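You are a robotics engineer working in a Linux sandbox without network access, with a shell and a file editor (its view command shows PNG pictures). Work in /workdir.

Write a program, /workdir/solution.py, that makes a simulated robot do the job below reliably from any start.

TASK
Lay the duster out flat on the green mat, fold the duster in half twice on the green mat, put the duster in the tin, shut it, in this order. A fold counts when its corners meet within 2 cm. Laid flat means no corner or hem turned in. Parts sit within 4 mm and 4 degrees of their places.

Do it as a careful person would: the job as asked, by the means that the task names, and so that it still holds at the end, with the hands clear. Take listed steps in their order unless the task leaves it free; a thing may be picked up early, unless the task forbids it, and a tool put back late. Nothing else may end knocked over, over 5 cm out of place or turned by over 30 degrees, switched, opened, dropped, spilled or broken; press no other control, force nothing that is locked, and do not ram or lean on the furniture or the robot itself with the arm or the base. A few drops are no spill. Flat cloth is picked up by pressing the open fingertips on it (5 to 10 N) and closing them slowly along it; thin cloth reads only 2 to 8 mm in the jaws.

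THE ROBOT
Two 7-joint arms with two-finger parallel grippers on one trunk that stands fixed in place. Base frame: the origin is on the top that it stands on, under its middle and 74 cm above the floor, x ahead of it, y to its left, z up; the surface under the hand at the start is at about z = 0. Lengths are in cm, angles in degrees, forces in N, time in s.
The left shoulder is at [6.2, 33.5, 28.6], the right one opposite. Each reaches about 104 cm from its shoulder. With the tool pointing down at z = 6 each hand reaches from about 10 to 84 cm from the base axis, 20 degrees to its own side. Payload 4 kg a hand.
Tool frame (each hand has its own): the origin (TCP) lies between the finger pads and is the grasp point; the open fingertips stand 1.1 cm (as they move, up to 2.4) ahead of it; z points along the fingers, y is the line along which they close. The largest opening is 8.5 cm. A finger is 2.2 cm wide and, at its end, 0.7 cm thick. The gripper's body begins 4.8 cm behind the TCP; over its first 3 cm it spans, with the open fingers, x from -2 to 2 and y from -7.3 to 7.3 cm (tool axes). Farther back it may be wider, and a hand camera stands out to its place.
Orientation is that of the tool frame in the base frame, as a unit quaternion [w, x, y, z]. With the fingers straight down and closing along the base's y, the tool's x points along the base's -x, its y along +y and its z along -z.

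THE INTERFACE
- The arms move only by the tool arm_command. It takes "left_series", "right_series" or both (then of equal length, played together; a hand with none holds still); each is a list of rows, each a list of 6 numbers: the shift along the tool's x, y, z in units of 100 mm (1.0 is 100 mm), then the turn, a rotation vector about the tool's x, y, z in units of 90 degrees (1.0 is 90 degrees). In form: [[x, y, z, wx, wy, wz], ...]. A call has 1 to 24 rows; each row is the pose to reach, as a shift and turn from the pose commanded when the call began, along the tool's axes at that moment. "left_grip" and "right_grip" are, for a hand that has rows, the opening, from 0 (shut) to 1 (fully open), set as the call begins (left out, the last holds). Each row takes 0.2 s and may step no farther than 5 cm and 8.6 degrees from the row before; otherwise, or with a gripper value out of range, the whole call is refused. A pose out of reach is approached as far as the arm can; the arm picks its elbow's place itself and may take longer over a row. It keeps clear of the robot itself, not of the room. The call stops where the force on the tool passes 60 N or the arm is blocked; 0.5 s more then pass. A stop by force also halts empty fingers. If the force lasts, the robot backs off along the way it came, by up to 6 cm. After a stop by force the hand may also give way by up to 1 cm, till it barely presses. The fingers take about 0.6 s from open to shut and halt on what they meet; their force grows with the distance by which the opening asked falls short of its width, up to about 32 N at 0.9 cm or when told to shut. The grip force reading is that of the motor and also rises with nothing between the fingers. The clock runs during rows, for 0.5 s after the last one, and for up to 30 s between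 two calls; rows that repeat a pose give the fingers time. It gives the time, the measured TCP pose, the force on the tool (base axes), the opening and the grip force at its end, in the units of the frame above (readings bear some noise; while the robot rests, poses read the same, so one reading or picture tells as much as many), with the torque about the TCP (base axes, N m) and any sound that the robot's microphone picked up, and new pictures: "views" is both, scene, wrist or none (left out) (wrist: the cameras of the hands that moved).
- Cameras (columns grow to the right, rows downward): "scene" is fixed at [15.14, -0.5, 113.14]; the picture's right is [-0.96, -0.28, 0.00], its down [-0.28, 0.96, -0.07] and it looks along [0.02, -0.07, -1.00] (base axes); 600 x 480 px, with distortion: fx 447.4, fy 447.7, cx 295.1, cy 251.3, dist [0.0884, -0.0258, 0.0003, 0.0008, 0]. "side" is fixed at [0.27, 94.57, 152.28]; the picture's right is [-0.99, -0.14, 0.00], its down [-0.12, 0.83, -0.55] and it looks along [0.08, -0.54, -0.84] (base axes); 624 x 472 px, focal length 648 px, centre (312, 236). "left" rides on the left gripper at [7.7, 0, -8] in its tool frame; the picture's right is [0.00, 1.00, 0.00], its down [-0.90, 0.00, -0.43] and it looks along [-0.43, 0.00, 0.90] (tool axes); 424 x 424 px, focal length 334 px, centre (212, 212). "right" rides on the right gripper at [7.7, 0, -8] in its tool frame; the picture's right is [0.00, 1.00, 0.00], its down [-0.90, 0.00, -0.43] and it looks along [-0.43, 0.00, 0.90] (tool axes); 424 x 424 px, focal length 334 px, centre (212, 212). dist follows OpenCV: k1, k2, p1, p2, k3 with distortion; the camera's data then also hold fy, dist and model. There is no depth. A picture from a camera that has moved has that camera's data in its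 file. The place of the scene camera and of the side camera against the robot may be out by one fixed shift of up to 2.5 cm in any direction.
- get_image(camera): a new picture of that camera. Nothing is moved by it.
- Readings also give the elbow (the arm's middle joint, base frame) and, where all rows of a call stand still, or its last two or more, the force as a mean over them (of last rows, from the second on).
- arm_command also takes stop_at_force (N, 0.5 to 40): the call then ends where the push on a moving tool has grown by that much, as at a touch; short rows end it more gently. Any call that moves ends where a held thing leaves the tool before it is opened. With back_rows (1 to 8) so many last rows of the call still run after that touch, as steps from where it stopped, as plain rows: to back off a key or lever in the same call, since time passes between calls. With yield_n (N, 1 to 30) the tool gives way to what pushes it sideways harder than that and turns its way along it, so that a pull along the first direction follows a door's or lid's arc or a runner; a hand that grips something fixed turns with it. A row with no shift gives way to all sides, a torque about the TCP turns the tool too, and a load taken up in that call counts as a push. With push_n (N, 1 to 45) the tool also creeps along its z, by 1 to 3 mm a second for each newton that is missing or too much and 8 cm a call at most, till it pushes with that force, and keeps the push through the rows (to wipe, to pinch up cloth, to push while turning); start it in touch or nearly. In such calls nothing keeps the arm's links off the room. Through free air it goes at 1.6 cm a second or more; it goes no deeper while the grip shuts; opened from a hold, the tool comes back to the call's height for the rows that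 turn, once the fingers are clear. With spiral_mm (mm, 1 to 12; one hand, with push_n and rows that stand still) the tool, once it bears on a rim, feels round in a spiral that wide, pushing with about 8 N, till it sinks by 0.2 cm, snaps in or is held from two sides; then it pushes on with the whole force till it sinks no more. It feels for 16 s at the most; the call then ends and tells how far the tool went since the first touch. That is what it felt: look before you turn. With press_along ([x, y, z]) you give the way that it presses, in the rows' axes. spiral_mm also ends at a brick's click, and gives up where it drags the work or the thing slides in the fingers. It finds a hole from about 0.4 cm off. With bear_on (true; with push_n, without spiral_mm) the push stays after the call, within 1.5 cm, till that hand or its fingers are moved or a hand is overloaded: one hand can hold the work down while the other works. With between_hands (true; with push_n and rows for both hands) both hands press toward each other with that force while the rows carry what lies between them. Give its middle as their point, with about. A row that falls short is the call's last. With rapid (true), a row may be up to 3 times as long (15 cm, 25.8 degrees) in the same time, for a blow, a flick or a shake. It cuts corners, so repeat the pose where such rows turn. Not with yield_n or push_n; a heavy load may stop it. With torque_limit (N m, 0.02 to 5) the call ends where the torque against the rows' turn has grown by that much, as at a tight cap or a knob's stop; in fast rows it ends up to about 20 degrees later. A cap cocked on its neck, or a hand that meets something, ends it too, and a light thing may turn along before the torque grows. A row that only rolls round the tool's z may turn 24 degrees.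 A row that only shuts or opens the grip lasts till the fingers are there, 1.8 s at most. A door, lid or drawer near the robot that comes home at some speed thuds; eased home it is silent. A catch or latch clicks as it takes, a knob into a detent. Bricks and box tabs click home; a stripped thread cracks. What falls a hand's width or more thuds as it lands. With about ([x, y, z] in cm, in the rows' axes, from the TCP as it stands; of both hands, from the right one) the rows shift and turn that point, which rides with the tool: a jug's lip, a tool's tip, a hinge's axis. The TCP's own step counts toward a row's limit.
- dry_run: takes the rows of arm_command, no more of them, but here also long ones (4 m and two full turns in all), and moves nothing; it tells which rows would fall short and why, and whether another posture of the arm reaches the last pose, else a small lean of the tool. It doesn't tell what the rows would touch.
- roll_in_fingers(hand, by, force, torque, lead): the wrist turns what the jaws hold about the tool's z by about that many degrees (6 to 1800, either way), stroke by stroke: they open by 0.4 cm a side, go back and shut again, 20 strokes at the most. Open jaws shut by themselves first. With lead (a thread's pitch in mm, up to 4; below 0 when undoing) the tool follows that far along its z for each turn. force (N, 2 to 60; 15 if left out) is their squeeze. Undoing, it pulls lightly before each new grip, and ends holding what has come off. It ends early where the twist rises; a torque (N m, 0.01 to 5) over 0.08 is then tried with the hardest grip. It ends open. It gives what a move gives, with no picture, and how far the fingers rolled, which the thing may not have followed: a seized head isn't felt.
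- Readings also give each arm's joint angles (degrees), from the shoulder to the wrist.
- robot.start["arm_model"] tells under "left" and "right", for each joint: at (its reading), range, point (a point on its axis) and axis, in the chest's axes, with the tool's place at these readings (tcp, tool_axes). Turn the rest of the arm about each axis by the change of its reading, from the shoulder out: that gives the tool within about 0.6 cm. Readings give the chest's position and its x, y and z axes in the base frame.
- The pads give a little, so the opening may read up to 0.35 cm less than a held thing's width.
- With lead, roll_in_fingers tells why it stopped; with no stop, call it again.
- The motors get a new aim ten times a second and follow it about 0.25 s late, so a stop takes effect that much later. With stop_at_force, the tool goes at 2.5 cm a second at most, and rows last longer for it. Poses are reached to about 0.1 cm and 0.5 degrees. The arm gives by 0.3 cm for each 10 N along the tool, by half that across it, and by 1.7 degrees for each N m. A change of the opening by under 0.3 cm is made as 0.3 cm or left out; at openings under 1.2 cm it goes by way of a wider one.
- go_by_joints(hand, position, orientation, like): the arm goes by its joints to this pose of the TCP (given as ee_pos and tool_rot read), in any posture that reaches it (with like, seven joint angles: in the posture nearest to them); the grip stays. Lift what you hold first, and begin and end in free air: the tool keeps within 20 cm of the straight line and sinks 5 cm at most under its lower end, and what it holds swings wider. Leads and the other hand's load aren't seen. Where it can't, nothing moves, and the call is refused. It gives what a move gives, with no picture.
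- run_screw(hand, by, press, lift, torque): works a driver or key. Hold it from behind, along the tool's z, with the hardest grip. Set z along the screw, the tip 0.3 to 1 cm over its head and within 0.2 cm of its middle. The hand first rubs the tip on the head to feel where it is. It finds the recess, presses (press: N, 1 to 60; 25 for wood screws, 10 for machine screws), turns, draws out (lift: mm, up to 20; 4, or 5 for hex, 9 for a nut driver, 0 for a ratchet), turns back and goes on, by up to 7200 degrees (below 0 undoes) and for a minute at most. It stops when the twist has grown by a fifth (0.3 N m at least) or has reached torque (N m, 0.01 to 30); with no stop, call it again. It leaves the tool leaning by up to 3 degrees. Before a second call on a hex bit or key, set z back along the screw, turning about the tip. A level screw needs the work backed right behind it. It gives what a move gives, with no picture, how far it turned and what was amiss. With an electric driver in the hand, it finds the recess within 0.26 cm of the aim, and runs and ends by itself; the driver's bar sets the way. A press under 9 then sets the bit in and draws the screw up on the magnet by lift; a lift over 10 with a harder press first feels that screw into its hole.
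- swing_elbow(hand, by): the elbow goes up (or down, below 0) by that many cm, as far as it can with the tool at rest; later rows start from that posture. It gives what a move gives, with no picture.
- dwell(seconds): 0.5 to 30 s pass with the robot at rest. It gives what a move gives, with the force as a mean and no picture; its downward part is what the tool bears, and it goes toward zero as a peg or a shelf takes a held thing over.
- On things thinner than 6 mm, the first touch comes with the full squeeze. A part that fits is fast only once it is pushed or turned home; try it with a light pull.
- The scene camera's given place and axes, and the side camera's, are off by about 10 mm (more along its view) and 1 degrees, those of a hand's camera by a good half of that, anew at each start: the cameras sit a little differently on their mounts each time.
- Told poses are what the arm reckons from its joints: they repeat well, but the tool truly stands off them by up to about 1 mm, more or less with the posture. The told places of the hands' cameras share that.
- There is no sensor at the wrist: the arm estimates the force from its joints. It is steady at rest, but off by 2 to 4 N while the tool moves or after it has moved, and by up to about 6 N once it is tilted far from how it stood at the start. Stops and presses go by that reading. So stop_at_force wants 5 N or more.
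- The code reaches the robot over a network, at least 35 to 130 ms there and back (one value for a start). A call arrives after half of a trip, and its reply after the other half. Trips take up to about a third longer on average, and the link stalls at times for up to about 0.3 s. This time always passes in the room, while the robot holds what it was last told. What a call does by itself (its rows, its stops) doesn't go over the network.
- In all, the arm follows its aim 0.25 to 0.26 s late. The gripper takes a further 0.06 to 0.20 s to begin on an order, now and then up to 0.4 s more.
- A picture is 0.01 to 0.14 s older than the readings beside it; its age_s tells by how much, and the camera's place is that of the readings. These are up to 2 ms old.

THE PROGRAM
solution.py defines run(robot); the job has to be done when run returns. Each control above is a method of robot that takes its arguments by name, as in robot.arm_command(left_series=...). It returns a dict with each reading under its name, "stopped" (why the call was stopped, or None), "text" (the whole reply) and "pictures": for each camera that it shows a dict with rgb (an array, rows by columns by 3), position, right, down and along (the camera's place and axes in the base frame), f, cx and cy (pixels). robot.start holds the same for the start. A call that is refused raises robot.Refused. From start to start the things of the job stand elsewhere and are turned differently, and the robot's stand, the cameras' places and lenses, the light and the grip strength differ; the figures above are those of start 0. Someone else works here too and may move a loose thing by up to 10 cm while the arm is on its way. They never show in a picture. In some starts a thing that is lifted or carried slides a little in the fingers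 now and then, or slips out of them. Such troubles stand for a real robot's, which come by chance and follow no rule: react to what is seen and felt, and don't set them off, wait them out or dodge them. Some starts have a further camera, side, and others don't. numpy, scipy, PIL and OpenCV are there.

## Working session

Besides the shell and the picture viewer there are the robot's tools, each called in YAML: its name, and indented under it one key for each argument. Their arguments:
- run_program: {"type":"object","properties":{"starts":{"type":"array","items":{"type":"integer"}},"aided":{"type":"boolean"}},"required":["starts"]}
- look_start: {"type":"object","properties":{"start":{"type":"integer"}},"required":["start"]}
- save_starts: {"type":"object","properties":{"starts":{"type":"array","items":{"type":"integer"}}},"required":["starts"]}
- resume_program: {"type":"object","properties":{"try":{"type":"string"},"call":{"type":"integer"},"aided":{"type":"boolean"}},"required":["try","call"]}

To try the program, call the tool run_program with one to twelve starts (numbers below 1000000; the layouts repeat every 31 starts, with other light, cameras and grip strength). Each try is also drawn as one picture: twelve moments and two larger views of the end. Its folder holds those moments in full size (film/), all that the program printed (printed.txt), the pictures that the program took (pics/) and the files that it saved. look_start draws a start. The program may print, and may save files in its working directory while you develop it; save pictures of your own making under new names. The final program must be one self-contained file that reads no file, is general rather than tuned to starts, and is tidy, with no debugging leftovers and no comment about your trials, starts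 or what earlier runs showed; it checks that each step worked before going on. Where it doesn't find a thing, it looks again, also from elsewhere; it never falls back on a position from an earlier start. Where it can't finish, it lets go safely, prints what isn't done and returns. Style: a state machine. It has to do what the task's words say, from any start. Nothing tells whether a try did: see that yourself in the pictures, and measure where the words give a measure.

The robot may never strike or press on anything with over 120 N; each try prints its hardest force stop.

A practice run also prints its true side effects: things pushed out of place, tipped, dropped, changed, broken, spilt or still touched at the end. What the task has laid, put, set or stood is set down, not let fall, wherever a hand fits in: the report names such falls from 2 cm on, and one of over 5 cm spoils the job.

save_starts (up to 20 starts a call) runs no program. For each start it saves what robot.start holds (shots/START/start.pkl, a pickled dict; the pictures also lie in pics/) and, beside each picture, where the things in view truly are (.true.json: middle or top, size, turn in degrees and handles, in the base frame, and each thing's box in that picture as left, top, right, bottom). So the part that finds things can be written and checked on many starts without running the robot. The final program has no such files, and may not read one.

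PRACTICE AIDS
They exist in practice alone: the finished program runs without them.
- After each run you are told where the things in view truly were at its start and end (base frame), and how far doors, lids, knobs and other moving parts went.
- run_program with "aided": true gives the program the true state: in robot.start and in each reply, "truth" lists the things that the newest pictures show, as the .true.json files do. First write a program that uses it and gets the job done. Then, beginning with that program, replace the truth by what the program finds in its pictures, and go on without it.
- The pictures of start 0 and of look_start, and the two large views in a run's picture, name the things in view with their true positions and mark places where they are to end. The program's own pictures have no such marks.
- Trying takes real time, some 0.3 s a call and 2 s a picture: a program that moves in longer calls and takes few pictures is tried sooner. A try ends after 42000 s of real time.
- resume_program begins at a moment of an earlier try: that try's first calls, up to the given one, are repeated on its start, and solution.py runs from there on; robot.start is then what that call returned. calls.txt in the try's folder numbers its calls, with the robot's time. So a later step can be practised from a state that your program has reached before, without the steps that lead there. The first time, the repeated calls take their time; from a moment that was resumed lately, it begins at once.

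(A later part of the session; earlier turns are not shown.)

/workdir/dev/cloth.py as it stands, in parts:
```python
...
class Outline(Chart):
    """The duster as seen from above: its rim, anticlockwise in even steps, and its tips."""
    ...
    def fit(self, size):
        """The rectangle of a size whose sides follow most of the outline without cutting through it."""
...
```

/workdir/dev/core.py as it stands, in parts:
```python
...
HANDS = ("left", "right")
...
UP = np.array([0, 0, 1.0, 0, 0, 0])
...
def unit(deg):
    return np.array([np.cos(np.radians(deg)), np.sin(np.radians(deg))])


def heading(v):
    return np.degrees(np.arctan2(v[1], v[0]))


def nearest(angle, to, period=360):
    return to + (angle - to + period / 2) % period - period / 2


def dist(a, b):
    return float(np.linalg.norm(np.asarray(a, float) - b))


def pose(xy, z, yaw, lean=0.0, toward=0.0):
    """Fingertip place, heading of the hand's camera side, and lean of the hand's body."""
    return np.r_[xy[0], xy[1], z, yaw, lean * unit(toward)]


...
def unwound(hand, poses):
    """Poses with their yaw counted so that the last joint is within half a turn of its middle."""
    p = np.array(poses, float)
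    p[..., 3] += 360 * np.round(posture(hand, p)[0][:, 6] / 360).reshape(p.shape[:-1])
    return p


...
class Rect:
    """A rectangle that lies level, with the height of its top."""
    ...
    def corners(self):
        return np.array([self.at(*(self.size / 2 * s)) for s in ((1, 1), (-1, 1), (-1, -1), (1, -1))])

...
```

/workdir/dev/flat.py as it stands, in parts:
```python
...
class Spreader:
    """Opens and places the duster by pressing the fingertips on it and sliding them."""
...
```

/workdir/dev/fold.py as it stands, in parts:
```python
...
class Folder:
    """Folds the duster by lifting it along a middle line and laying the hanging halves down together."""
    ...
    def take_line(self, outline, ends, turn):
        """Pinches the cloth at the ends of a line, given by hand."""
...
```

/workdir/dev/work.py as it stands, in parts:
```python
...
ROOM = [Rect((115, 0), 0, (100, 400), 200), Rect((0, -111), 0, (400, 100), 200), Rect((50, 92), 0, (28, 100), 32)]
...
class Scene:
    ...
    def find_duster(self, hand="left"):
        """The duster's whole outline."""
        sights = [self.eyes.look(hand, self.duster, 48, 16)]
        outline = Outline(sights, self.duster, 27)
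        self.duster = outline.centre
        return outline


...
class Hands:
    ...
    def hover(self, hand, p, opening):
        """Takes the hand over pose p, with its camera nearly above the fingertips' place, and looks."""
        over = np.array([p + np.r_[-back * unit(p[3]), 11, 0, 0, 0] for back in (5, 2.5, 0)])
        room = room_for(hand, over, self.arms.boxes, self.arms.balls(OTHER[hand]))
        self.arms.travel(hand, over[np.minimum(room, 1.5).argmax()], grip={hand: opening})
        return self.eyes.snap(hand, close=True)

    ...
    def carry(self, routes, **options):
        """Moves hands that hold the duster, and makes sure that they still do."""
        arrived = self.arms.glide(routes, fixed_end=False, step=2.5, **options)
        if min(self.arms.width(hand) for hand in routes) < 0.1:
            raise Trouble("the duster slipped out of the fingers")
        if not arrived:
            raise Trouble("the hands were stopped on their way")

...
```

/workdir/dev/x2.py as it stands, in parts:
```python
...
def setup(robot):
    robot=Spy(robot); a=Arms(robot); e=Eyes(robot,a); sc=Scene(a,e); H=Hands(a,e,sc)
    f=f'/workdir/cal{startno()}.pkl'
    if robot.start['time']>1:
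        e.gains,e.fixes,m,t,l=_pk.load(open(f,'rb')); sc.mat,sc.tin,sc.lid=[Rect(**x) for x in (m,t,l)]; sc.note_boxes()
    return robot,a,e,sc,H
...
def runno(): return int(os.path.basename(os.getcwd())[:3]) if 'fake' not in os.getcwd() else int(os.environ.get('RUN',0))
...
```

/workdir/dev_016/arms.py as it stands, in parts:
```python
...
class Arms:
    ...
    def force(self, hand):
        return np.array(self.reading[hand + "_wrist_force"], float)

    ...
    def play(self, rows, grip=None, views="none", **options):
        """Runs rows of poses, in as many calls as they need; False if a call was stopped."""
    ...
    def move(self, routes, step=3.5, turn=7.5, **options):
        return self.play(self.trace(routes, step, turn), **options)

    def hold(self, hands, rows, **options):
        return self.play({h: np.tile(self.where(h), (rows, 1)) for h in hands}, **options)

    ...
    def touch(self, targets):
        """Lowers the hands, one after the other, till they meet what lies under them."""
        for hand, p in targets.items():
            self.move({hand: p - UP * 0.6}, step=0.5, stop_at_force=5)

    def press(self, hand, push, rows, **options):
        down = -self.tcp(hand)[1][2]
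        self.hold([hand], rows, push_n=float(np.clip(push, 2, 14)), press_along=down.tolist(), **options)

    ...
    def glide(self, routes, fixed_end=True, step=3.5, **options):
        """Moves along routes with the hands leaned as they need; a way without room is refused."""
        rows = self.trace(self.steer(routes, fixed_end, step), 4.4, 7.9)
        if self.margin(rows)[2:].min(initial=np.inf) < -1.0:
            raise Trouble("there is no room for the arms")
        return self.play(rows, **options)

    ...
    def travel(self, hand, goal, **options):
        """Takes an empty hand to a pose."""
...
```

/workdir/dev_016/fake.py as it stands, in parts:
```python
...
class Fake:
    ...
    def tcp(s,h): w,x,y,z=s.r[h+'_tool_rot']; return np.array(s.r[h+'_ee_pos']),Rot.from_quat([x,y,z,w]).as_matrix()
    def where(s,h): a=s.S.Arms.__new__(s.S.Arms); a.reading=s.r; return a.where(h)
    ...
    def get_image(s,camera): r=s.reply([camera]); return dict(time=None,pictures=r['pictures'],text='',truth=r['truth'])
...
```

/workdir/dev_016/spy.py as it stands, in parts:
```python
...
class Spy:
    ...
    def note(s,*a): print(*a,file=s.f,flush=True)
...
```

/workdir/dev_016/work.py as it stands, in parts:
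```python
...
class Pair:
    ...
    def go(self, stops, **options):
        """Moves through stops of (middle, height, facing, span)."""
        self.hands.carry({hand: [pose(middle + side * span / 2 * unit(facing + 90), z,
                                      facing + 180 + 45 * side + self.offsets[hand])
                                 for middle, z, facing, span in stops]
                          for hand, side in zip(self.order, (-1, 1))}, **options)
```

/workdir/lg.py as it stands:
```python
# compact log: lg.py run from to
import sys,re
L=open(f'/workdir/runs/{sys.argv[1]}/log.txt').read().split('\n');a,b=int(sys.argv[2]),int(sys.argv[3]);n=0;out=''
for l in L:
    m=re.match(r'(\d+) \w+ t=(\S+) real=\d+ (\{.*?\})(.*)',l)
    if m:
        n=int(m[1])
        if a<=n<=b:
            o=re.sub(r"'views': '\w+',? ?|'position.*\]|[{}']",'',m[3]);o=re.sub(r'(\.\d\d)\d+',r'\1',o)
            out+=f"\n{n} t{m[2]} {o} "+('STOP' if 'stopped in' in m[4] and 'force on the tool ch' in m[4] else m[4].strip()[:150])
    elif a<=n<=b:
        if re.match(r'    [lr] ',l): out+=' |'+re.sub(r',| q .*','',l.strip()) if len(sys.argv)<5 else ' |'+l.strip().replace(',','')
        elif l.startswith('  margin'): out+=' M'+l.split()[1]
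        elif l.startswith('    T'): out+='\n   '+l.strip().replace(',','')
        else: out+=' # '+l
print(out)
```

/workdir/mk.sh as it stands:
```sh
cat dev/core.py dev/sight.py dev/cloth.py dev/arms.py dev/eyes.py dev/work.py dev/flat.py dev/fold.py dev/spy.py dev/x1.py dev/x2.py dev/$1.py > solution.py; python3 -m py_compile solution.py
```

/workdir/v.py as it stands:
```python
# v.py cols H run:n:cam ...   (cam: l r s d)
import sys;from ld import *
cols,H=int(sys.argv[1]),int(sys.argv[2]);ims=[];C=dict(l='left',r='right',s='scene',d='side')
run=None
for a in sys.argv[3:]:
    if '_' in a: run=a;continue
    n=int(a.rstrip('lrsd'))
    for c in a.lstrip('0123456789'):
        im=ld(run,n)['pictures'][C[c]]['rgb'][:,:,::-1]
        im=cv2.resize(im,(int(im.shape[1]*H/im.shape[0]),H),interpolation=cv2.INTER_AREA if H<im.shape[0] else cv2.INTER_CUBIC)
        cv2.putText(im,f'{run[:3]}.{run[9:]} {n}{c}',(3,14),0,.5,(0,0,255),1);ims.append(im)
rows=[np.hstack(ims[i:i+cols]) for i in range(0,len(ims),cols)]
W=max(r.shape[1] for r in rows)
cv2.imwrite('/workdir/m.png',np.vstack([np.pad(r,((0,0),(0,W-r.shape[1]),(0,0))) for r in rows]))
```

resume_program:
  try: "017_start35"
  call: 121
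  aided: true

```text
start 35: the program ran to its end; ended at 317 s after 17 calls; force stops 0; side effects: pc cloth is still touched; picture: runs/019_start35/film.png
truly, at the start (base frame, cm): duster middle [9.5, -15.5, 1.7], its own corners [[5.4, -13.0, 0.1], [11.1, -24.6, 0.6], [14.1, -25.8, 0.5], [13.3, -2.4, 0.1]], 39% lying open; green mat top [15.0, 17.0, 0.2], turned -90.0 degrees; tin top [41.3, -15.0, 0.4], turned -140.0 degrees; tin middle [41.3, -15.0, 2.5], turned -140.0 degrees; tin lid middle [27.8, -41.8, 1.8], turned -78.0 degrees
truly, at the end (base frame, cm): duster middle [26.1, 12.7, 0.8], its own corners [[20.8, -0.6, 1.5], [22.6, -1.1, 0.3], [19.6, 25.9, 0.4], [17.1, 23.4, 0.3]], 48% lying open; green mat top [15.0, 17.0, 0.2], turned -90.0 degrees; tin top [50.3, -25.9, 0.4], turned -140.0 degrees; tin middle [50.3, -25.9, 2.5], turned -140.0 degrees; tin lid middle [27.8, -41.8, 1.8], turned -78.0 degrees; new screen middle [24.0, 46.5, 1.3], turned -90.0 degrees; screen rest middle [23.5, 46.5, 0.6], turned -90.0 degrees; yellow scrap tray middle [8.0, 45.5, 1.3], turned -90.0 degrees
the duster slipped out of the fingers
```

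resume_program:
  try: "017_start35"
  call: 121
  aided: true

```text
start 35: the program ran to its end; ended at 338 s after 26 calls; force stops 0; side effects: none; picture: runs/020_start35/film.png
truly, at the start (base frame, cm): duster middle [9.5, -15.5, 1.7], its own corners [[5.4, -13.0, 0.1], [11.1, -24.6, 0.6], [14.1, -25.8, 0.5], [13.3, -2.4, 0.1]], 39% lying open; green mat top [15.0, 17.0, 0.2], turned -90.0 degrees; tin top [41.3, -15.0, 0.4], turned -140.0 degrees; tin middle [41.3, -15.0, 2.5], turned -140.0 degrees; tin lid middle [27.8, -41.8, 1.8], turned -78.0 degrees
truly, at the end (base frame, cm): duster middle [25.5, 11.0, 0.7], its own corners [[18.8, 16.8, 0.3], [23.5, 20.3, 0.3], [21.5, 20.2, 0.3], [18.5, 16.9, 0.8]], 30% lying open; green mat top [15.0, 17.0, 0.2], turned -90.0 degrees; tin top [50.3, -25.9, 0.4], turned -140.0 degrees; tin middle [50.3, -25.9, 2.5], turned -140.0 degrees; tin lid middle [27.8, -41.8, 1.8], turned -78.0 degrees
```

resume_program:
  try: "017_start35"
  call: 121
  aided: true

```text
start 35: the program ran to its end; ended at 324 s after 20 calls; force stops 0; side effects: pc cloth is still touched; picture: runs/021_start35/film.png
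truly, at the start (base frame, cm): duster middle [9.5, -15.5, 1.7], its own corners [[5.4, -13.0, 0.1], [11.1, -24.6, 0.6], [14.1, -25.8, 0.5], [13.3, -2.4, 0.1]], 39% lying open; green mat top [15.0, 17.0, 0.2], turned -90.0 degrees; tin top [41.3, -15.0, 0.4], turned -140.0 degrees; tin middle [41.3, -15.0, 2.5], turned -140.0 degrees; tin lid middle [27.8, -41.8, 1.8], turned -78.0 degrees
truly, at the end (base frame, cm): duster middle [42.3, 12.8, 3.3], its own corners [[35.0, 9.7, 2.4], [33.6, 8.6, 0.1], [33.2, 16.2, 0.4], [35.0, 13.9, 1.0]], 32% lying open; green mat top [15.0, 17.0, 0.2], turned -90.0 degrees; tin top [50.3, -25.9, 0.4], turned -140.0 degrees; tin middle [50.3, -25.9, 2.5], turned -140.0 degrees; tin lid middle [27.8, -41.8, 1.8], turned -78.0 degrees; red battery cover middle [17.5, 64.0, 2.4], turned -90.0 degrees; inner frame middle [17.5, 64.0, 2.4], turned -90.0 degrees; keypad phone leaflet middle [43.4, 64.0, 13.3], turned -90.0 degrees; new screen middle [24.0, 46.5, 1.3], turned -90.0 degrees; screen rest middle [23.5, 46.5, 0.6], turned -90.0 degrees; yellow scrap tray middle [8.0, 45.5, 1.3], turned -90.0 degrees
```

resume_program:
  try: "017_start35"
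  call: 121
  aided: true

```text
start 35: the program ran to its end; ended at 304 s after 9 calls; force stops 0; side effects: pc cloth is still touched; picture: runs/022_start35/film.png
truly, at the start (base frame, cm): duster middle [9.5, -15.5, 1.7], its own corners [[5.4, -13.0, 0.1], [11.1, -24.6, 0.6], [14.1, -25.8, 0.5], [13.3, -2.4, 0.1]], 39% lying open; green mat top [15.0, 17.0, 0.2], turned -90.0 degrees; tin top [41.3, -15.0, 0.4], turned -140.0 degrees; tin middle [41.3, -15.0, 2.5], turned -140.0 degrees; tin lid middle [27.8, -41.8, 1.8], turned -78.0 degrees
truly, at the end (base frame, cm): duster middle [25.5, 12.5, 1.8], its own corners [[17.1, 5.6, 1.3], [21.1, -1.2, 0.3], [19.5, 25.9, 0.4], [16.4, 19.2, 0.3]], 48% lying open; green mat top [15.0, 17.0, 0.2], turned -90.0 degrees; tin top [50.3, -25.9, 0.4], turned -140.0 degrees; tin middle [50.3, -25.9, 2.5], turned -140.0 degrees; tin lid middle [27.8, -41.8, 1.8], turned -78.0 degrees; red battery cover middle [17.5, 64.0, 2.4], turned -90.0 degrees; inner frame middle [17.5, 64.0, 2.4], turned -90.0 degrees; keypad phone leaflet middle [43.4, 64.0, 13.3], turned -90.0 degrees; new screen middle [24.0, 46.5, 1.3], turned -90.0 degrees; screen rest middle [23.5, 46.5, 0.6], turned -90.0 degrees; yellow scrap tray middle [8.0, 45.5, 1.3], turned -90.0 degrees
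```

```bash
cd /workdir; for r in 019 020 021 022; do echo == $r; grep real= runs/${r}_start35/log.txt | tail -1 | cut -c1-40; python3 lg.py ${r}_start35 0 100 | cut -c1-200 | uniq; done
```

```text
== 019
17 get_ t=None real=375 {'camera': 'scen

   T [[20.6 -0.8 1.8] [21.1 -1.2 0.3] [19.5 25.9 0.3] [19.5 26.1 0.5]] top 2.1 open 0.51 M6.5
1 t289.8 right_grip: 0.47  |r [21.47 7.46 13.68] F [-0.7 -2.2 -1.8] w 4.0 0.0
2 t290.6   |r [21.44 7.45 13.7] F [-0.3 -2.0 -1.8] w 4.0 0.1
   T [[20.6 -0.8 1.8] [21.1 -1.2 0.3] [19.5 25.9 0.3] [19.5 26.1 0.5]] top 2.1 open 0.51 # hem 19.423103799035214 0.03944761778941189
3 t292.0   |r [20.86 12.57 5.53] F [1.0 -2.0 0.1] w 4.0 0.1
4 t292.8 right_grip: 0.47  |r [20.8 12.42 3.61] F [-0.6 -3.3 -2.4] w 4.0 0.1
   T [[20.6 -0.8 1.8] [21.1 -1.2 0.3] [19.5 25.9 0.3] [19.5 26.1 0.5]] top 2.1 open 0.51
5 t294.3 stop_at_force: 5 STOP |r [20.92 12.47 2.61] F [1.2 -0.3 0.0] w 4.0 0.2
6 t295.5 push_n: 6.5  |r [20.93 12.48 2.59] F [1.4 -2.5 7.3] w 4.03 1.2
7 t297.7 right_grip: 0.0, push_n: 6.5  |r [20.9 12.61 2.79] F [2.2 -1.1 6.0] w 0.25 30.1
   T [[19.2 -0.4 1.5] [21.1 -1.2 0.3] [19.5 25.9 0.4] [17.4 24.0 0.5]] top 2.7 open 0.48
8 t298.7 right_grip: 0.0  |r [20.91 12.46 3.43] F [-0.3 0.8 -1.4] w 0.25 30.9
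   T [[19.2 -0.4 1.5] [21.1 -1.2 0.3] [19.5 25.9 0.4] [17.3 23.8 0.5]] top 2.7 open 0.49
9 t303.3 hand: left,   |l [35.17 12.45 18.19] F [-0.6 1.5 -0.5] w 2.48 0.1
10 t304.6 left_grip: 0.52  |l [35.12 12.53 9.75] F [-0.5 0.1 2.1] w 4.46 0.1
11 t305.6   |l [32.2 12.46 5.73] F [0.5 0.8 -0.6] w 4.46 0.0
12 t306.6 left_grip: 0.52  |l [32.08 12.55 3.71] F [-0.5 0.2 0.3] w 4.46 0.0
   T [[19.2 -0.4 1.5] [21.1 -1.2 0.3] [19.5 25.9 0.4] [17.3 23.8 0.5]] top 2.7 open 0.48
13 t308.1 stop_at_force: 5 STOP |l [32.12 12.44 2.72] F [0.3 -0.6 1.0] w 4.46 0.1
14 t309.3 push_n: 8.3  |l [32.14 12.49 2.68] F [-2.2 -0.9 7.8] w 4.46 1.5
15 t315.9 left_grip: 0.0, push_n: 8.3  |l [32.33 12.24 2.91] F [-0.4 -3.5 9.2] w 0.04 1.9
   T [[20.6 -0.6 1.5] [22.4 -1.1 0.3] [19.6 25.9 0.4] [17.4 23.8 0.5]] top 2.6 open 0.48
16 t317.1 left_grip: 0.0, right_grip: 0.0 stopped in row 2 (left hand): the held thing left the tool; the commanded pose is now the measured one |l [32.22 12.55 3.88] F [-1.2 -0.1 0.2] w 0.0 0.1 |r [2
17 tNone camera: scene 
   T [[20.8 -0.6 1.5] [22.6 -1.1 0.3] [19.6 25.9 0.4] [17.1 23.4 0.3]] top 3.4 open 0.48 # 
== 020
26 arm_ t=338.2 real=699 {'views': 'both

   T [[20.6 -0.8 1.8] [21.1 -1.2 0.3] [19.5 25.9 0.3] [19.5 26.1 0.5]] top 2.1 open 0.51 M6.9
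1 t289.0 right_grip: 0.94  |r [26.97 12.46 13.77] F [0.3 0.7 -0.6] w 8.03 0.0
2 t289.8   |r [26.97 12.46 13.76] F [-0.1 0.5 -0.7] w 8.03 0.0
   T [[20.6 -0.8 1.8] [21.1 -1.2 0.3] [19.5 25.9 0.3] [19.5 26.1 0.5]] top 2.1 open 0.51 # hem 19.23232929338945 0.04441664815828577
3 t291.4   |r [21.39 12.35 4.44] F [-0.4 -1.6 -0.3] w 8.03 0.0
4 t292.6 stop_at_force: 5  |r [21.48 12.65 3.15] F [-0.4 -0.1 -1.8] w 8.03 0.0
5 t293.8 push_n: 5.0  |r [21.49 12.62 2.31] F [0.7 -0.3 0.1] w 8.03 0.0
6 t295.0 push_n: 5.0  |r [22.49 12.63 1.77] F [0.1 0.3 0.5] w 8.03 0.6
   T [[20.6 -0.7 1.7] [21.1 -1.2 0.3] [19.5 25.9 0.4] [19.6 26.0 0.5]] top 2.1 open 0.49
7 t296.0 right_grip: 0.47  |r [24.42 12.47 7.58] F [-0.1 -0.7 -1.0] w 4.03 0.0
   T [[20.6 -0.7 1.7] [21.1 -1.2 0.3] [19.5 25.9 0.4] [19.6 26.0 0.5]] top 2.1 open 0.5
8 t297.2   |r [20.11 12.49 5.82] F [1.7 -1.9 -2.0] w 4.03 0.1
   T [[20.6 -0.7 1.7] [21.1 -1.2 0.3] [19.5 25.9 0.4] [19.6 26.0 0.5]] top 2.1 open 0.5
9 t298.2 right_grip: 0.47  |r [19.99 12.47 3.73] F [1.3 -0.1 -1.1] w 4.03 0.1
   T [[20.6 -0.7 1.7] [21.1 -1.2 0.3] [19.5 25.9 0.4] [19.6 26.0 0.5]] top 2.1 open 0.5
10 t299.8 stop_at_force: 5 STOP |r [20.1 12.59 2.78] F [-0.3 -0.2 0.3] w 4.03 0.0
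11 t301.1 push_n: 6.5  |r [20.07 12.61 2.73] F [0.6 -0.9 6.8] w 4.07 1.2
12 t307.7 right_grip: 0.0, push_n: 6.5  |r [19.96 12.79 2.88] F [0.5 -0.1 6.0] w 0.36 5.5
   T [[19.1 1.1 1.7] [21.1 -1.2 0.3] [19.5 25.9 0.3] [18.7 24.8 0.5]] top 2.6 open 0.5
13 t309.0 right_grip: 0.0  |r [19.96 12.54 3.43] F [1.0 -0.3 -2.7] w 0.25 31.2
   T [[19.1 1.1 1.7] [21.1 -1.2 0.3] [19.5 25.9 0.3] [18.7 24.7 0.5]] top 2.6 open 0.5
14 t313.8 hand: left,   |l [35.16 12.51 18.2] F [0.8 -0.8 1.3] w 2.48 0.0
15 t315.0 left_grip: 0.52  |l [35.16 12.55 9.74] F [-0.1 -0.4 0.4] w 4.46 0.1
16 t316.0   |l [32.2 12.43 5.74] F [-0.2 0.3 0.7] w 4.46 0.0
17 t317.0 left_grip: 0.52  |l [32.13 12.53 3.7] F [-1.3 0.2 0.5] w 4.46 0.1
   T [[19.1 1.1 1.7] [21.1 -1.2 0.3] [19.5 25.9 0.3] [18.7 24.7 0.5]] top 2.6 open 0.5
18 t318.6 stop_at_force: 5 STOP |l [32.2 12.5 2.73] F [-0.8 0.6 1.5] w 4.46 0.1
19 t319.8 push_n: 8.5  |l [32.2 12.47 2.68] F [-1.8 1.0 7.4] w 4.54 1.2
20 t326.4 left_grip: 0.0, push_n: 8.5  |l [32.29 12.39 2.98] F [0.2 -2.6 8.7] w 0.76 10.0
   T [[20.9 1.2 1.7] [21.9 -1.3 0.3] [21.0 25.9 0.3] [20.6 25.0 0.5]] top 4.0 open 0.45
21 t327.8 left_grip: 0.0, right_grip: 0.0  |l [32.21 12.59 3.98] F [0.3 -0.7 0.2] w 0.32 30.2 |r [19.99 12.38 4.21] F [1.1 1.8 -1.7] w 0.25 30.5
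22 t329.6   |l [32.17 12.46 17.18] F [-0.2 0.7 -0.3] w 0.32 30.5 |r [19.92 12.5 17.26] F [3.0 -1.4 -0.8] w 0.25 30.9
   T [[21.5 10.1 3.5] [24.3 9.8 0.3] [23.4 15.4 0.3] [20.5 14.5 2.6]] top 16.6 open 0.1
23 t331.3   |l [30.16 22.59 17.17] F [-0.3 0.1 0.0] w 0.32 31.0 |r [17.89 22.66 17.18] F [1.5 0.3 -2.1] w 0.25 30.9 M2.4
24 t335.1   |l [30.07 4.1 3.32] F [-1.9 1.3 0.8] w 0.32 31.1 |r [18.25 4.94 3.58] F [1.2 -1.5 0.1] w 0.25 30.5
   T [[18.8 16.8 0.3] [23.5 20.4 0.3] [21.4 20.3 0.3] [18.4 16.9 0.8]] top 3.4 open 0.27
25 t337.0 left_grip: 0.29, right_grip: 0.29  |l [30.12 4.03 3.36] F [-0.5 0.1 0.5] w 2.52 0.1 |r [18.21 4.9 3.57] F [1.1 -1.3 0.7] w 2.52 0.1
26 t338.2   |l [30.04 0.01 12.35] F [-0.4 0.8 2.1] w 2.52 0.0 |r [18.23 0.95 12.61] F [-0.5 -0.4 -0.5] w 2.52 0.0
   T [[18.8 16.8 0.3] [23.5 20.3 0.3] [21.5 20.2 0.3] [18.5 16.9 0.8]] top 3.1 open 0.3 # 
== 021
20 arm_ t=324.0 real=468 {'views': 'both

   T [[20.6 -0.8 1.8] [21.1 -1.2 0.3] [19.5 25.9 0.3] [19.5 26.1 0.5]] top 2.1 open 0.51 M7.0
1 t289.0 right_grip: 0.52  |r [31.6 12.45 9.81] F [0.8 0.5 -0.6] w 4.54 0.0
2 t290.0   |r [31.56 12.5 5.81] F [0.7 -0.6 -1.4] w 4.54 0.0
3 t291.0 right_grip: 0.52  |r [31.63 12.55 3.82] F [-0.8 0.0 -0.2] w 4.54 0.0
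4 t292.6 stop_at_force: 5 STOP |r [31.62 12.47 2.61] F [-0.1 -2.8 -0.2] w 4.54 0.3
5 t294.4 push_n: 7.8  |r [31.62 12.58 2.56] F [-1.7 -3.0 9.0] w 4.43 1.7
6 t301.1 right_grip: 0.0, push_n: 7.8  |r [31.74 12.62 2.78] F [-0.2 1.4 6.9] w 0.25 11.2
7 t301.9 right_grip: 0.0  |r [31.43 12.33 3.26] F [1.4 -0.1 -2.6] w 0.25 11.5 M4.9
8 t304.1   |r [49.72 12.56 4.76] F [-0.4 -0.1 -2.2] w 0.25 11.2
   T [[36.0 6.3 1.6] [34.5 3.6 0.1] [34.4 22.2 0.2] [35.4 20.0 0.3]] top 3.8 open 0.41
9 t305.1   |r [49.52 12.55 3.33] F [1.2 -0.7 -1.3] w 0.25 11.3
10 t306.9 right_grip: 0.52  |r [49.51 12.55 3.34] F [1.3 -0.9 -2.3] w 4.54 0.0
11 t308.2   |r [49.59 12.48 11.8] F [-0.7 -1.6 -2.6] w 4.54 0.0
   T [[35.7 6.3 1.6] [34.1 3.7 0.1] [34.2 22.4 0.2] [35.2 20.3 0.3]] top 2.8 open 0.43
12 t309.2 right_grip: 0.52  |r [45.07 12.47 13.63] F [1.0 0.5 -2.2] w 4.54 0.1
13 t310.0   |r [45.11 12.48 13.61] F [1.4 0.1 -1.7] w 4.54 0.0
   T [[35.7 6.3 1.6] [34.1 3.7 0.1] [34.2 22.4 0.2] [35.2 20.3 0.3]] top 2.8 open 0.43 # hem 36.18491801824425 0.22529012503780424
14 t311.5   |r [38.15 12.57 5.67] F [0.9 -2.5 -0.9] w 4.54 0.1
15 t312.5 right_grip: 0.52  |r [38.12 12.43 3.54] F [-0.5 0.2 -1.3] w 4.54 0.1
   T [[35.7 6.3 1.6] [34.1 3.7 0.1] [34.2 22.4 0.2] [35.2 20.3 0.3]] top 2.8 open 0.43
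16 t314.1 stop_at_force: 5 STOP |r [38.19 12.55 2.48] F [-1.0 -0.2 0.2] w 4.54 0.3
17 t315.3 push_n: 7.0  |r [38.21 12.62 2.39] F [-2.0 -1.8 7.1] w 4.57 1.5
18 t322.0 right_grip: 0.0, push_n: 7.0  |r [38.28 12.67 2.67] F [0.1 0.1 7.1] w 0.83 6.0
   T [[35.8 8.7 2.0] [33.6 6.3 0.1] [33.6 20.4 0.2] [34.4 17.8 0.4]] top 3.2 open 0.39
19 t322.8 right_grip: 0.0  |r [38.23 12.51 3.24] F [1.7 -2.4 -2.2] w 0.83 5.2
   T [[35.2 8.2 1.7] [33.6 6.3 0.1] [33.6 20.4 0.2] [34.5 17.5 0.5]] top 3.5 open 0.4
20 t324.0   |r [38.24 12.69 8.72] F [0.9 1.3 -4.2] w 0.83 4.7
   T [[35.0 9.7 2.4] [33.6 8.6 0.1] [33.2 16.2 0.4] [35.0 13.9 1.0]] top 8.9 open 0.32 # 
== 022
9 arm_ t=304.1 real=174 {'views': 'both'

   T [[20.6 -0.8 1.8] [21.1 -1.2 0.3] [19.5 25.9 0.3] [19.5 26.1 0.5]] top 2.1 open 0.51 M6.9
1 t288.9 right_grip: 0.82  |r [26.99 12.52 13.75] F [0.8 1.0 0.0] w 7.06 0.0
2 t289.8   |r [26.99 12.47 13.77] F [0.9 0.9 -0.6] w 7.06 0.0
   T [[20.6 -0.8 1.8] [21.1 -1.2 0.3] [19.5 25.9 0.3] [19.5 26.1 0.5]] top 2.1 open 0.51 # hem 19.234598397571137 0.04521685783998106
3 t291.2   |r [20.02 12.45 5.67] F [-1.0 -0.3 0.4] w 7.06 0.1
4 t292.0 right_grip: 0.82  |r [20.08 12.49 4.21] F [0.9 -1.8 -0.3] w 7.06 0.1
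   T [[20.6 -0.8 1.8] [21.1 -1.2 0.3] [19.5 25.9 0.3] [19.5 26.1 0.5]] top 2.1 open 0.51
5 t293.4 stop_at_force: 5  |r [20.02 12.54 2.53] F [-0.4 -0.4 -0.2] w 7.06 0.2
6 t295.2 push_n: 13.7  |r [20.03 12.67 1.97] F [-1.6 -3.8 15.9] w 7.16 8.4
7 t301.8 right_grip: 0.0, push_n: 13.7  |r [20.09 12.69 2.84] F [2.3 -3.9 14.0] w 0.61 5.5
   T [[18.2 2.8 1.5] [21.1 -1.2 0.3] [19.5 25.9 0.4] [17.6 22.8 0.3]] top 2.5 open 0.5
8 t303.1 right_grip: 0.0  |r [20.04 12.58 3.12] F [0.2 -1.2 -1.3] w 0.32 30.8
   T [[18.2 2.8 1.5] [21.1 -1.2 0.3] [19.5 25.9 0.4] [17.5 22.8 0.3]] top 2.5 open 0.5
9 t304.1   |r [20.06 12.67 8.88] F [0.1 0.1 -2.4] w 0.32 30.8
   T [[17.1 5.6 1.3] [21.1 -1.2 0.3] [19.5 25.9 0.4] [16.4 19.2 0.3]] top 7.8 open 0.48 # 
```

```bash
cd /workdir; python3 v.py 5 380 019_start35 4r 7r 8r 15l 020_start35 6r 7r 9r 12r 22lr 021_start35 8r 11r 13r 18r 20r 022_start35 4r 7r 9r 020_start35 24l 26r
```

```text
(no output)
```

View /workdir/m.png

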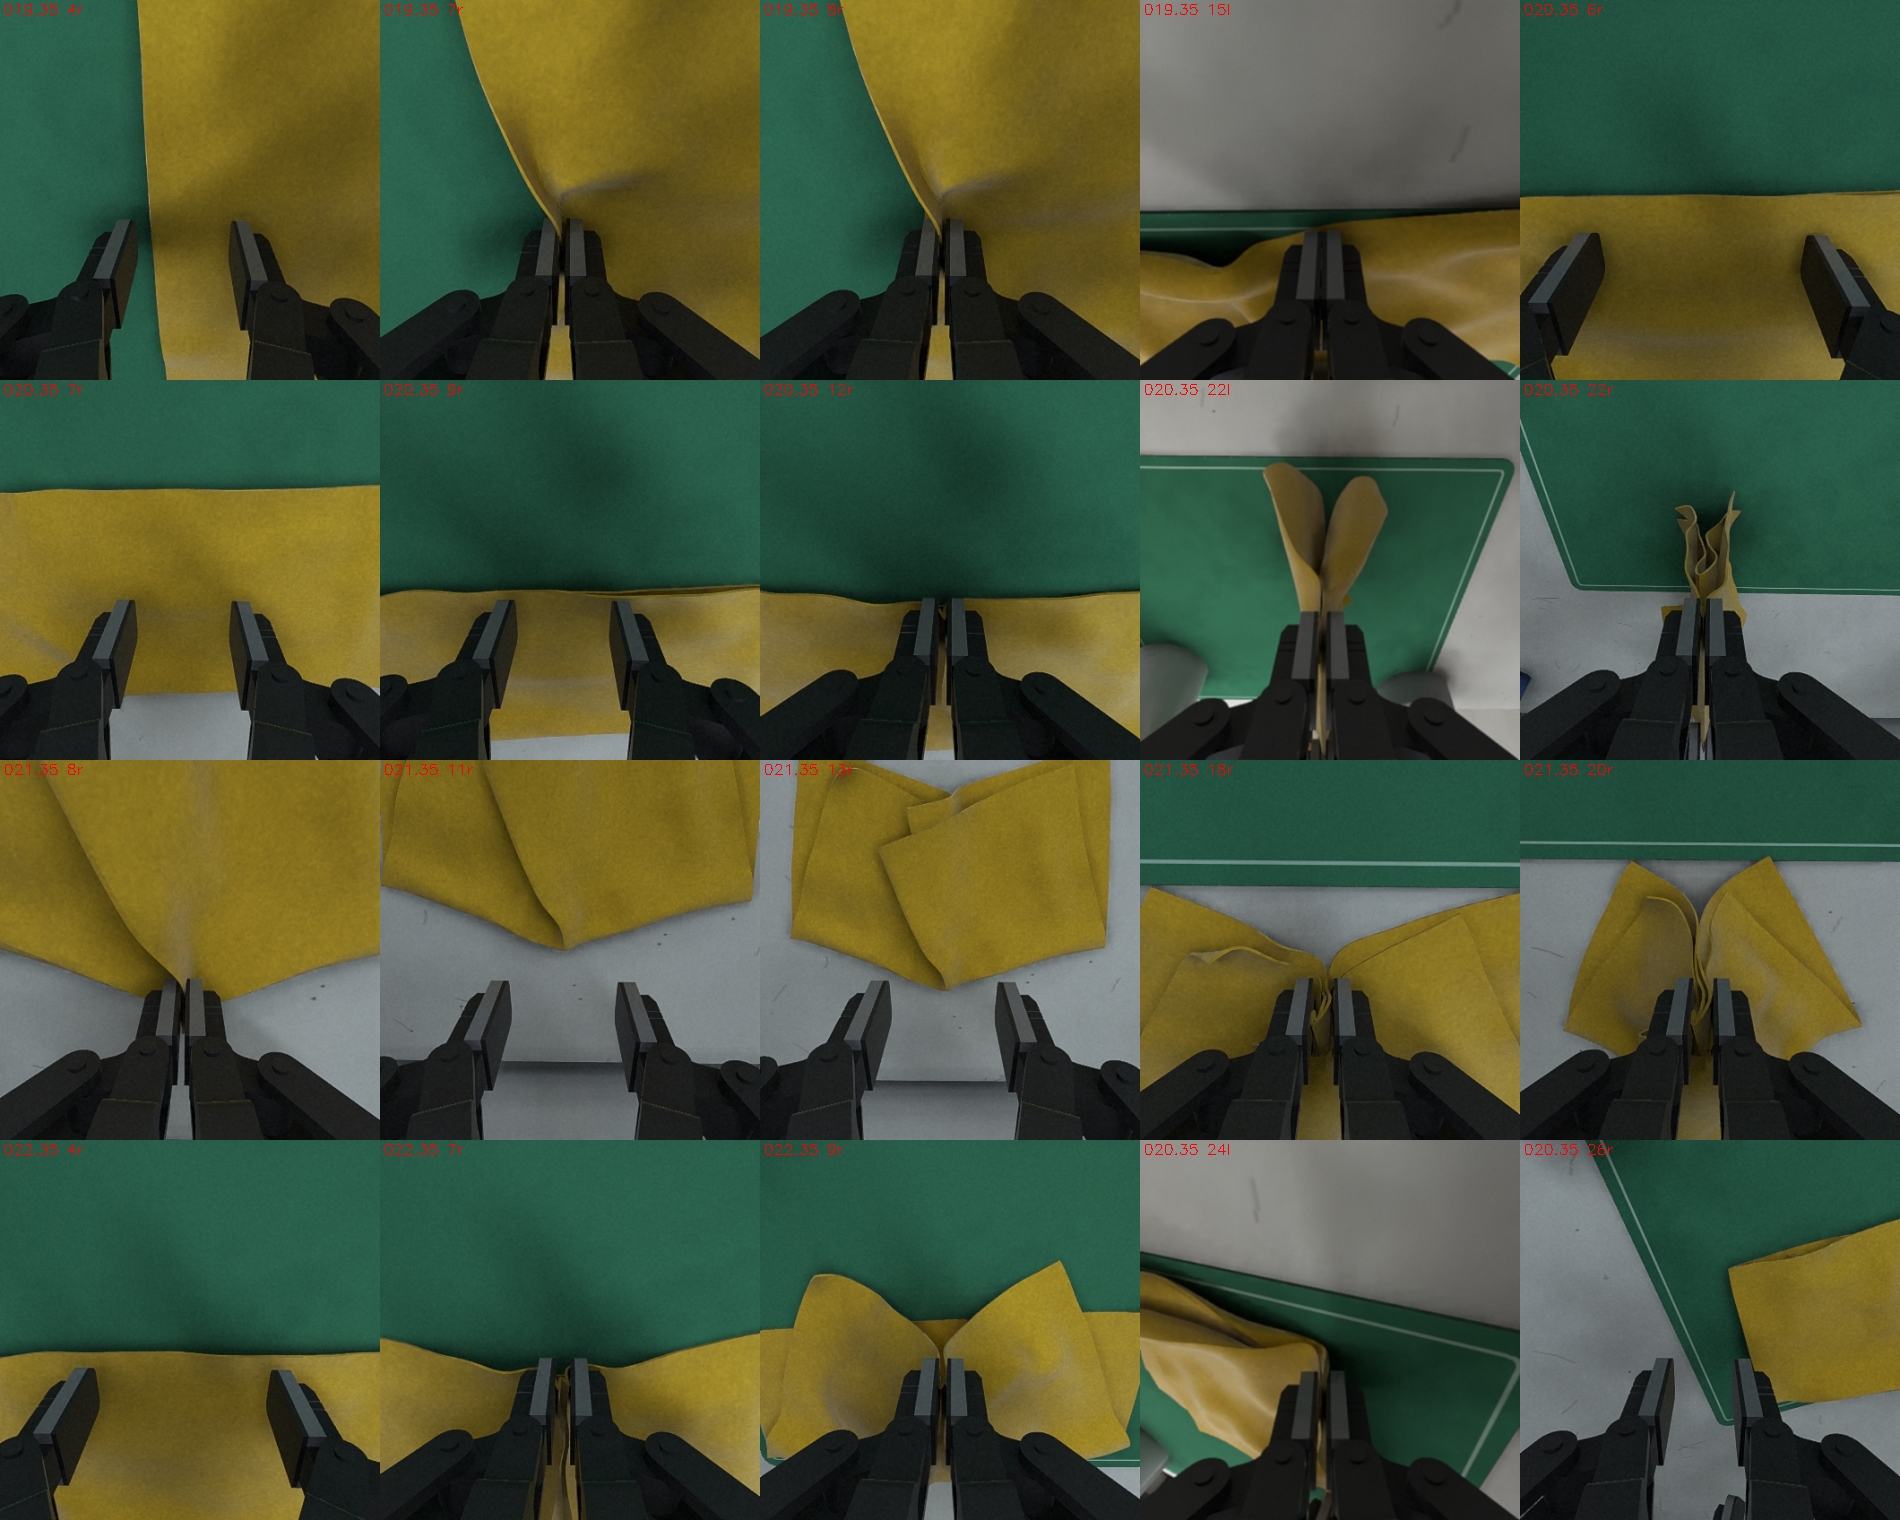

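```bash
cd /workdir; cat > dev/e12.py <<'E'
def edge_at(H,hand,p,inward,opening):
    o=Outline([H.hover(hand,p,opening)],p[:2],9); r=o.rim[o.open]-p[:2]; u=r@unit(inward); v=r@unit(inward+90); k=(abs(v)<1.5)&(abs(u)<4)
    H.arms.robot.note('edge',u[k].mean(),u[k].std()); return p[:2]+u[k].mean()*unit(inward)
def edge_pinch(H,hand,spot,inward,yaw,thick,reach=2.4,push=5):
    a=H.arms; opening=reach+0.7; lean=np.degrees(thick/(opening+.7))
    p=unwound(hand,pose(spot,.3+thick/2,yaw,lean,inward+180)); p[:2]=edge_at(H,hand,p,inward,opening)+(reach-opening/2)*unit(inward)
    a.move({hand:[p+4*UP,p+UP]},step=2.5,views='wrist'); push+=np.clip(a.force(hand)[2],-1,4); a.touch({hand:p}); a.press(hand,push,2)
    for nxt in (2.2,1.3,0):
        w=a.where(hand); w[:2]+=(opening-max(nxt,2*thick))/2*unit(inward); opening=nxt
        a.play({hand:np.array([w,w])},grip={hand:nxt},push_n=float(push),press_along=(-a.tcp(hand)[1][2]).tolist(),views='wrist')
    a.move({hand:a.where(hand)+0.6*UP},grip={hand:0},views='wrist')
def grab(F,a,along,apart):
    here={h:a.where(h) for h in HANDS}; F.span=dist(here['left'][:2],here['right'][:2]); F.middle=(here['left'][:2]+here['right'][:2])/2
    F.along=nearest(heading(here['left'][:2]-here['right'][:2]),along); F.yaws={h:here[h][3]-F.along for h in HANDS}; F.apart=apart
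def run(robot):
    robot,a,e,sc,H=setup(robot); S=Spreader(H); F=Folder(H); var=runno()-23; R='right'; L='left'
    try:
        if sc.mat is None: sc.mat=Rect((15,17),0,(36.6,37.6),.2)
        if var==0:
            edge_pinch(H,R,(19.5,20),0,90,.2); w=a.where(R); a.move({R:w+6*UP},views='both'); a.move({R:w}); a.hold([R],3,grip=dict(right=3)); a.move({R:w+9*UP},views='wrist')
            edge_pinch(H,R,(27,-1),90,180,.2); w=a.where(R); a.move({R:w+6*UP},views='both');  a.move({R:w+np.r_[0,6,12,0,0,0]},views='both')
        if var==1:
            edge_pinch(H,R,(33.6,2),180,-90,.2); edge_pinch(H,L,(33.4,23),180,90,.2); grab(F,a,90,0)
            F.go([(F.middle,15,F.along,0)],views='both'); F.go([(np.array([42,13]),15,90,0)])
            F.go([(np.array([24.6-s,13]),z,90,l) for s,z,l in ((-13.5,11.3,-5),(-7,5.5,-8),(0,1.0,-10))],views='both')
            a.hold(HANDS,4,grip=dict(left=2.5,right=2.5),views='both'); a.glide({h:a.where(h)+[-1,0,9,0,0,0] for h in HANDS},fixed_end=False,views='both')
            robot.note('MARK laid'); sc.duster=np.array([29,13]); a.travel(L,unwound(L,pose((48,30),20,0))); o=sc.find_duster(R); sq=o.fit((14.2,28)); d=unit(nearest(sq.yaw,0,180)); robot.note(sq.centre,sq.yaw)
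            F.opening,F.push=4.0,7.0
            F.take_line(o,dict(right=sq.centre-5.9*d,left=sq.centre+5.7*d),0)
            F.go([(F.middle,1.5,F.along,0)],grip=dict(left=0,right=0),views='wrist'); F.go([(F.middle,15,F.along,0)],views='both'); F.go([(np.array([24,23]),15,0,10)])
            F.go([(np.array([24,5-s]),z,0,l) for s,z,l in ((-14,11.5,15),(-7,5.5,20),(0,1.3,25))],views='both')
            a.hold(HANDS,4,grip=dict(left=2.5,right=2.5)); a.glide({h:a.where(h)+[0,-4,9,0,0,0] for h in HANDS},fixed_end=False,views='both')
            a.travel(L,unwound(L,pose((48,30),20,0))); sc.duster=np.array([24,10]); o=sc.find_duster(R); robot.note('MARK folded')
            c=corners(robot)
            if np.linalg.norm(c[:,None,:2]-c[:,:2],axis=-1).max()>4: return
            sq=o.fit((14.2,14.2)); out=nearest(sq.yaw,-90,90); tin=sc.tin; fw=nearest(tin.yaw,out,90)
            edge_pinch(H,R,sq.centre+7*unit(out),out+180,out+90,.4,2.6); p=a.where(R)
            H.carry({R:[p+np.r_[-4*unit(out),8,0,0,0],p+np.r_[-8*unit(out),18,0,0,0]]},views='both')
            y=p[3]+fw-out; a.boxes=list(ROOM); P=lambda s,z,l:pose(tin.centre+s*unit(fw),z,y,l,fw)
            H.carry({R:[P(-6,19,0)]},views='both'); a.hold([R],3)
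            H.carry({R:[P(-6,13.5,0),P(-3.5,10.5,4),P(0.5,6.5,8),P(4.4,2.0,10)]},views='both')
            a.hold([R],4,grip=dict(right=2.8),views='wrist'); a.move({R:P(4.5,14,10)},views='both')
    except Trouble as t:
        robot.note('TROUBLE',t); print(t); robot.get_image(camera='scene')
E
sh mk.sh e12; for r in 23 24; do RUN=$r V=1 python3 dev/fake.py 35 26.5 12.4 0 14 28 2>&1| tail -14; grep "edge\|TROUB" runs/fake_start35/log.txt; done
```

```text
11 0 -2.0 [('r', [22, 20, 4, 90, -3, 0], 5.8, 41)]
11 1 -3.0 [('r', [22, 20, 7, 90, -3, 0], 5.8, 45)]
12 0 -2.0 [('r', [22, 20, 4, 90, -3, 0], 5.8, 41)]
12 1 -0.4 [('r', [22, 20, 1, 90, -3, 0], 4.6, 37)]
13 0 -0.4 [('r', [22, 20, 1, 90, -3, 0], 4.6, 37)]
13 1 -0.4 [('r', [22, 20, 1, 90, -3, 0], 4.6, 37)]
13 2 -0.4 [('r', [22, 20, 1, 90, -3, 0], 4.6, 37)]
14 0 -2.0 [('r', [22, 20, 4, 90, -3, 0], 5.8, 41)]
14 1 -3.0 [('r', [22, 20, 7, 90, -3, 0], 5.8, 45)]
14 2 -5.5 [('r', [22, 20, 10, 90, -3, 0], 5.8, 49)]
15 0 -4.2 [('r', [22, 20, 11, 90, -6, -4], 5.8, 43)]
15 1 -1.9 [('r', [22, 20, 13, 90, -9, -8], 6.0, 37)]
15 2 0.3 [('r', [22, 20, 14, 90, -10, -12], 6.9, 33)]
sim 28 cpu 5
edge 0.0 0.0
edge -0.5999999999999994 2.3288234633381846e-16
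sim 85 cpu 8
edge 0.1000000000000014 1.1110900478144057e-16
edge 0.3999999999999915 1.0821115497893178e-16
```

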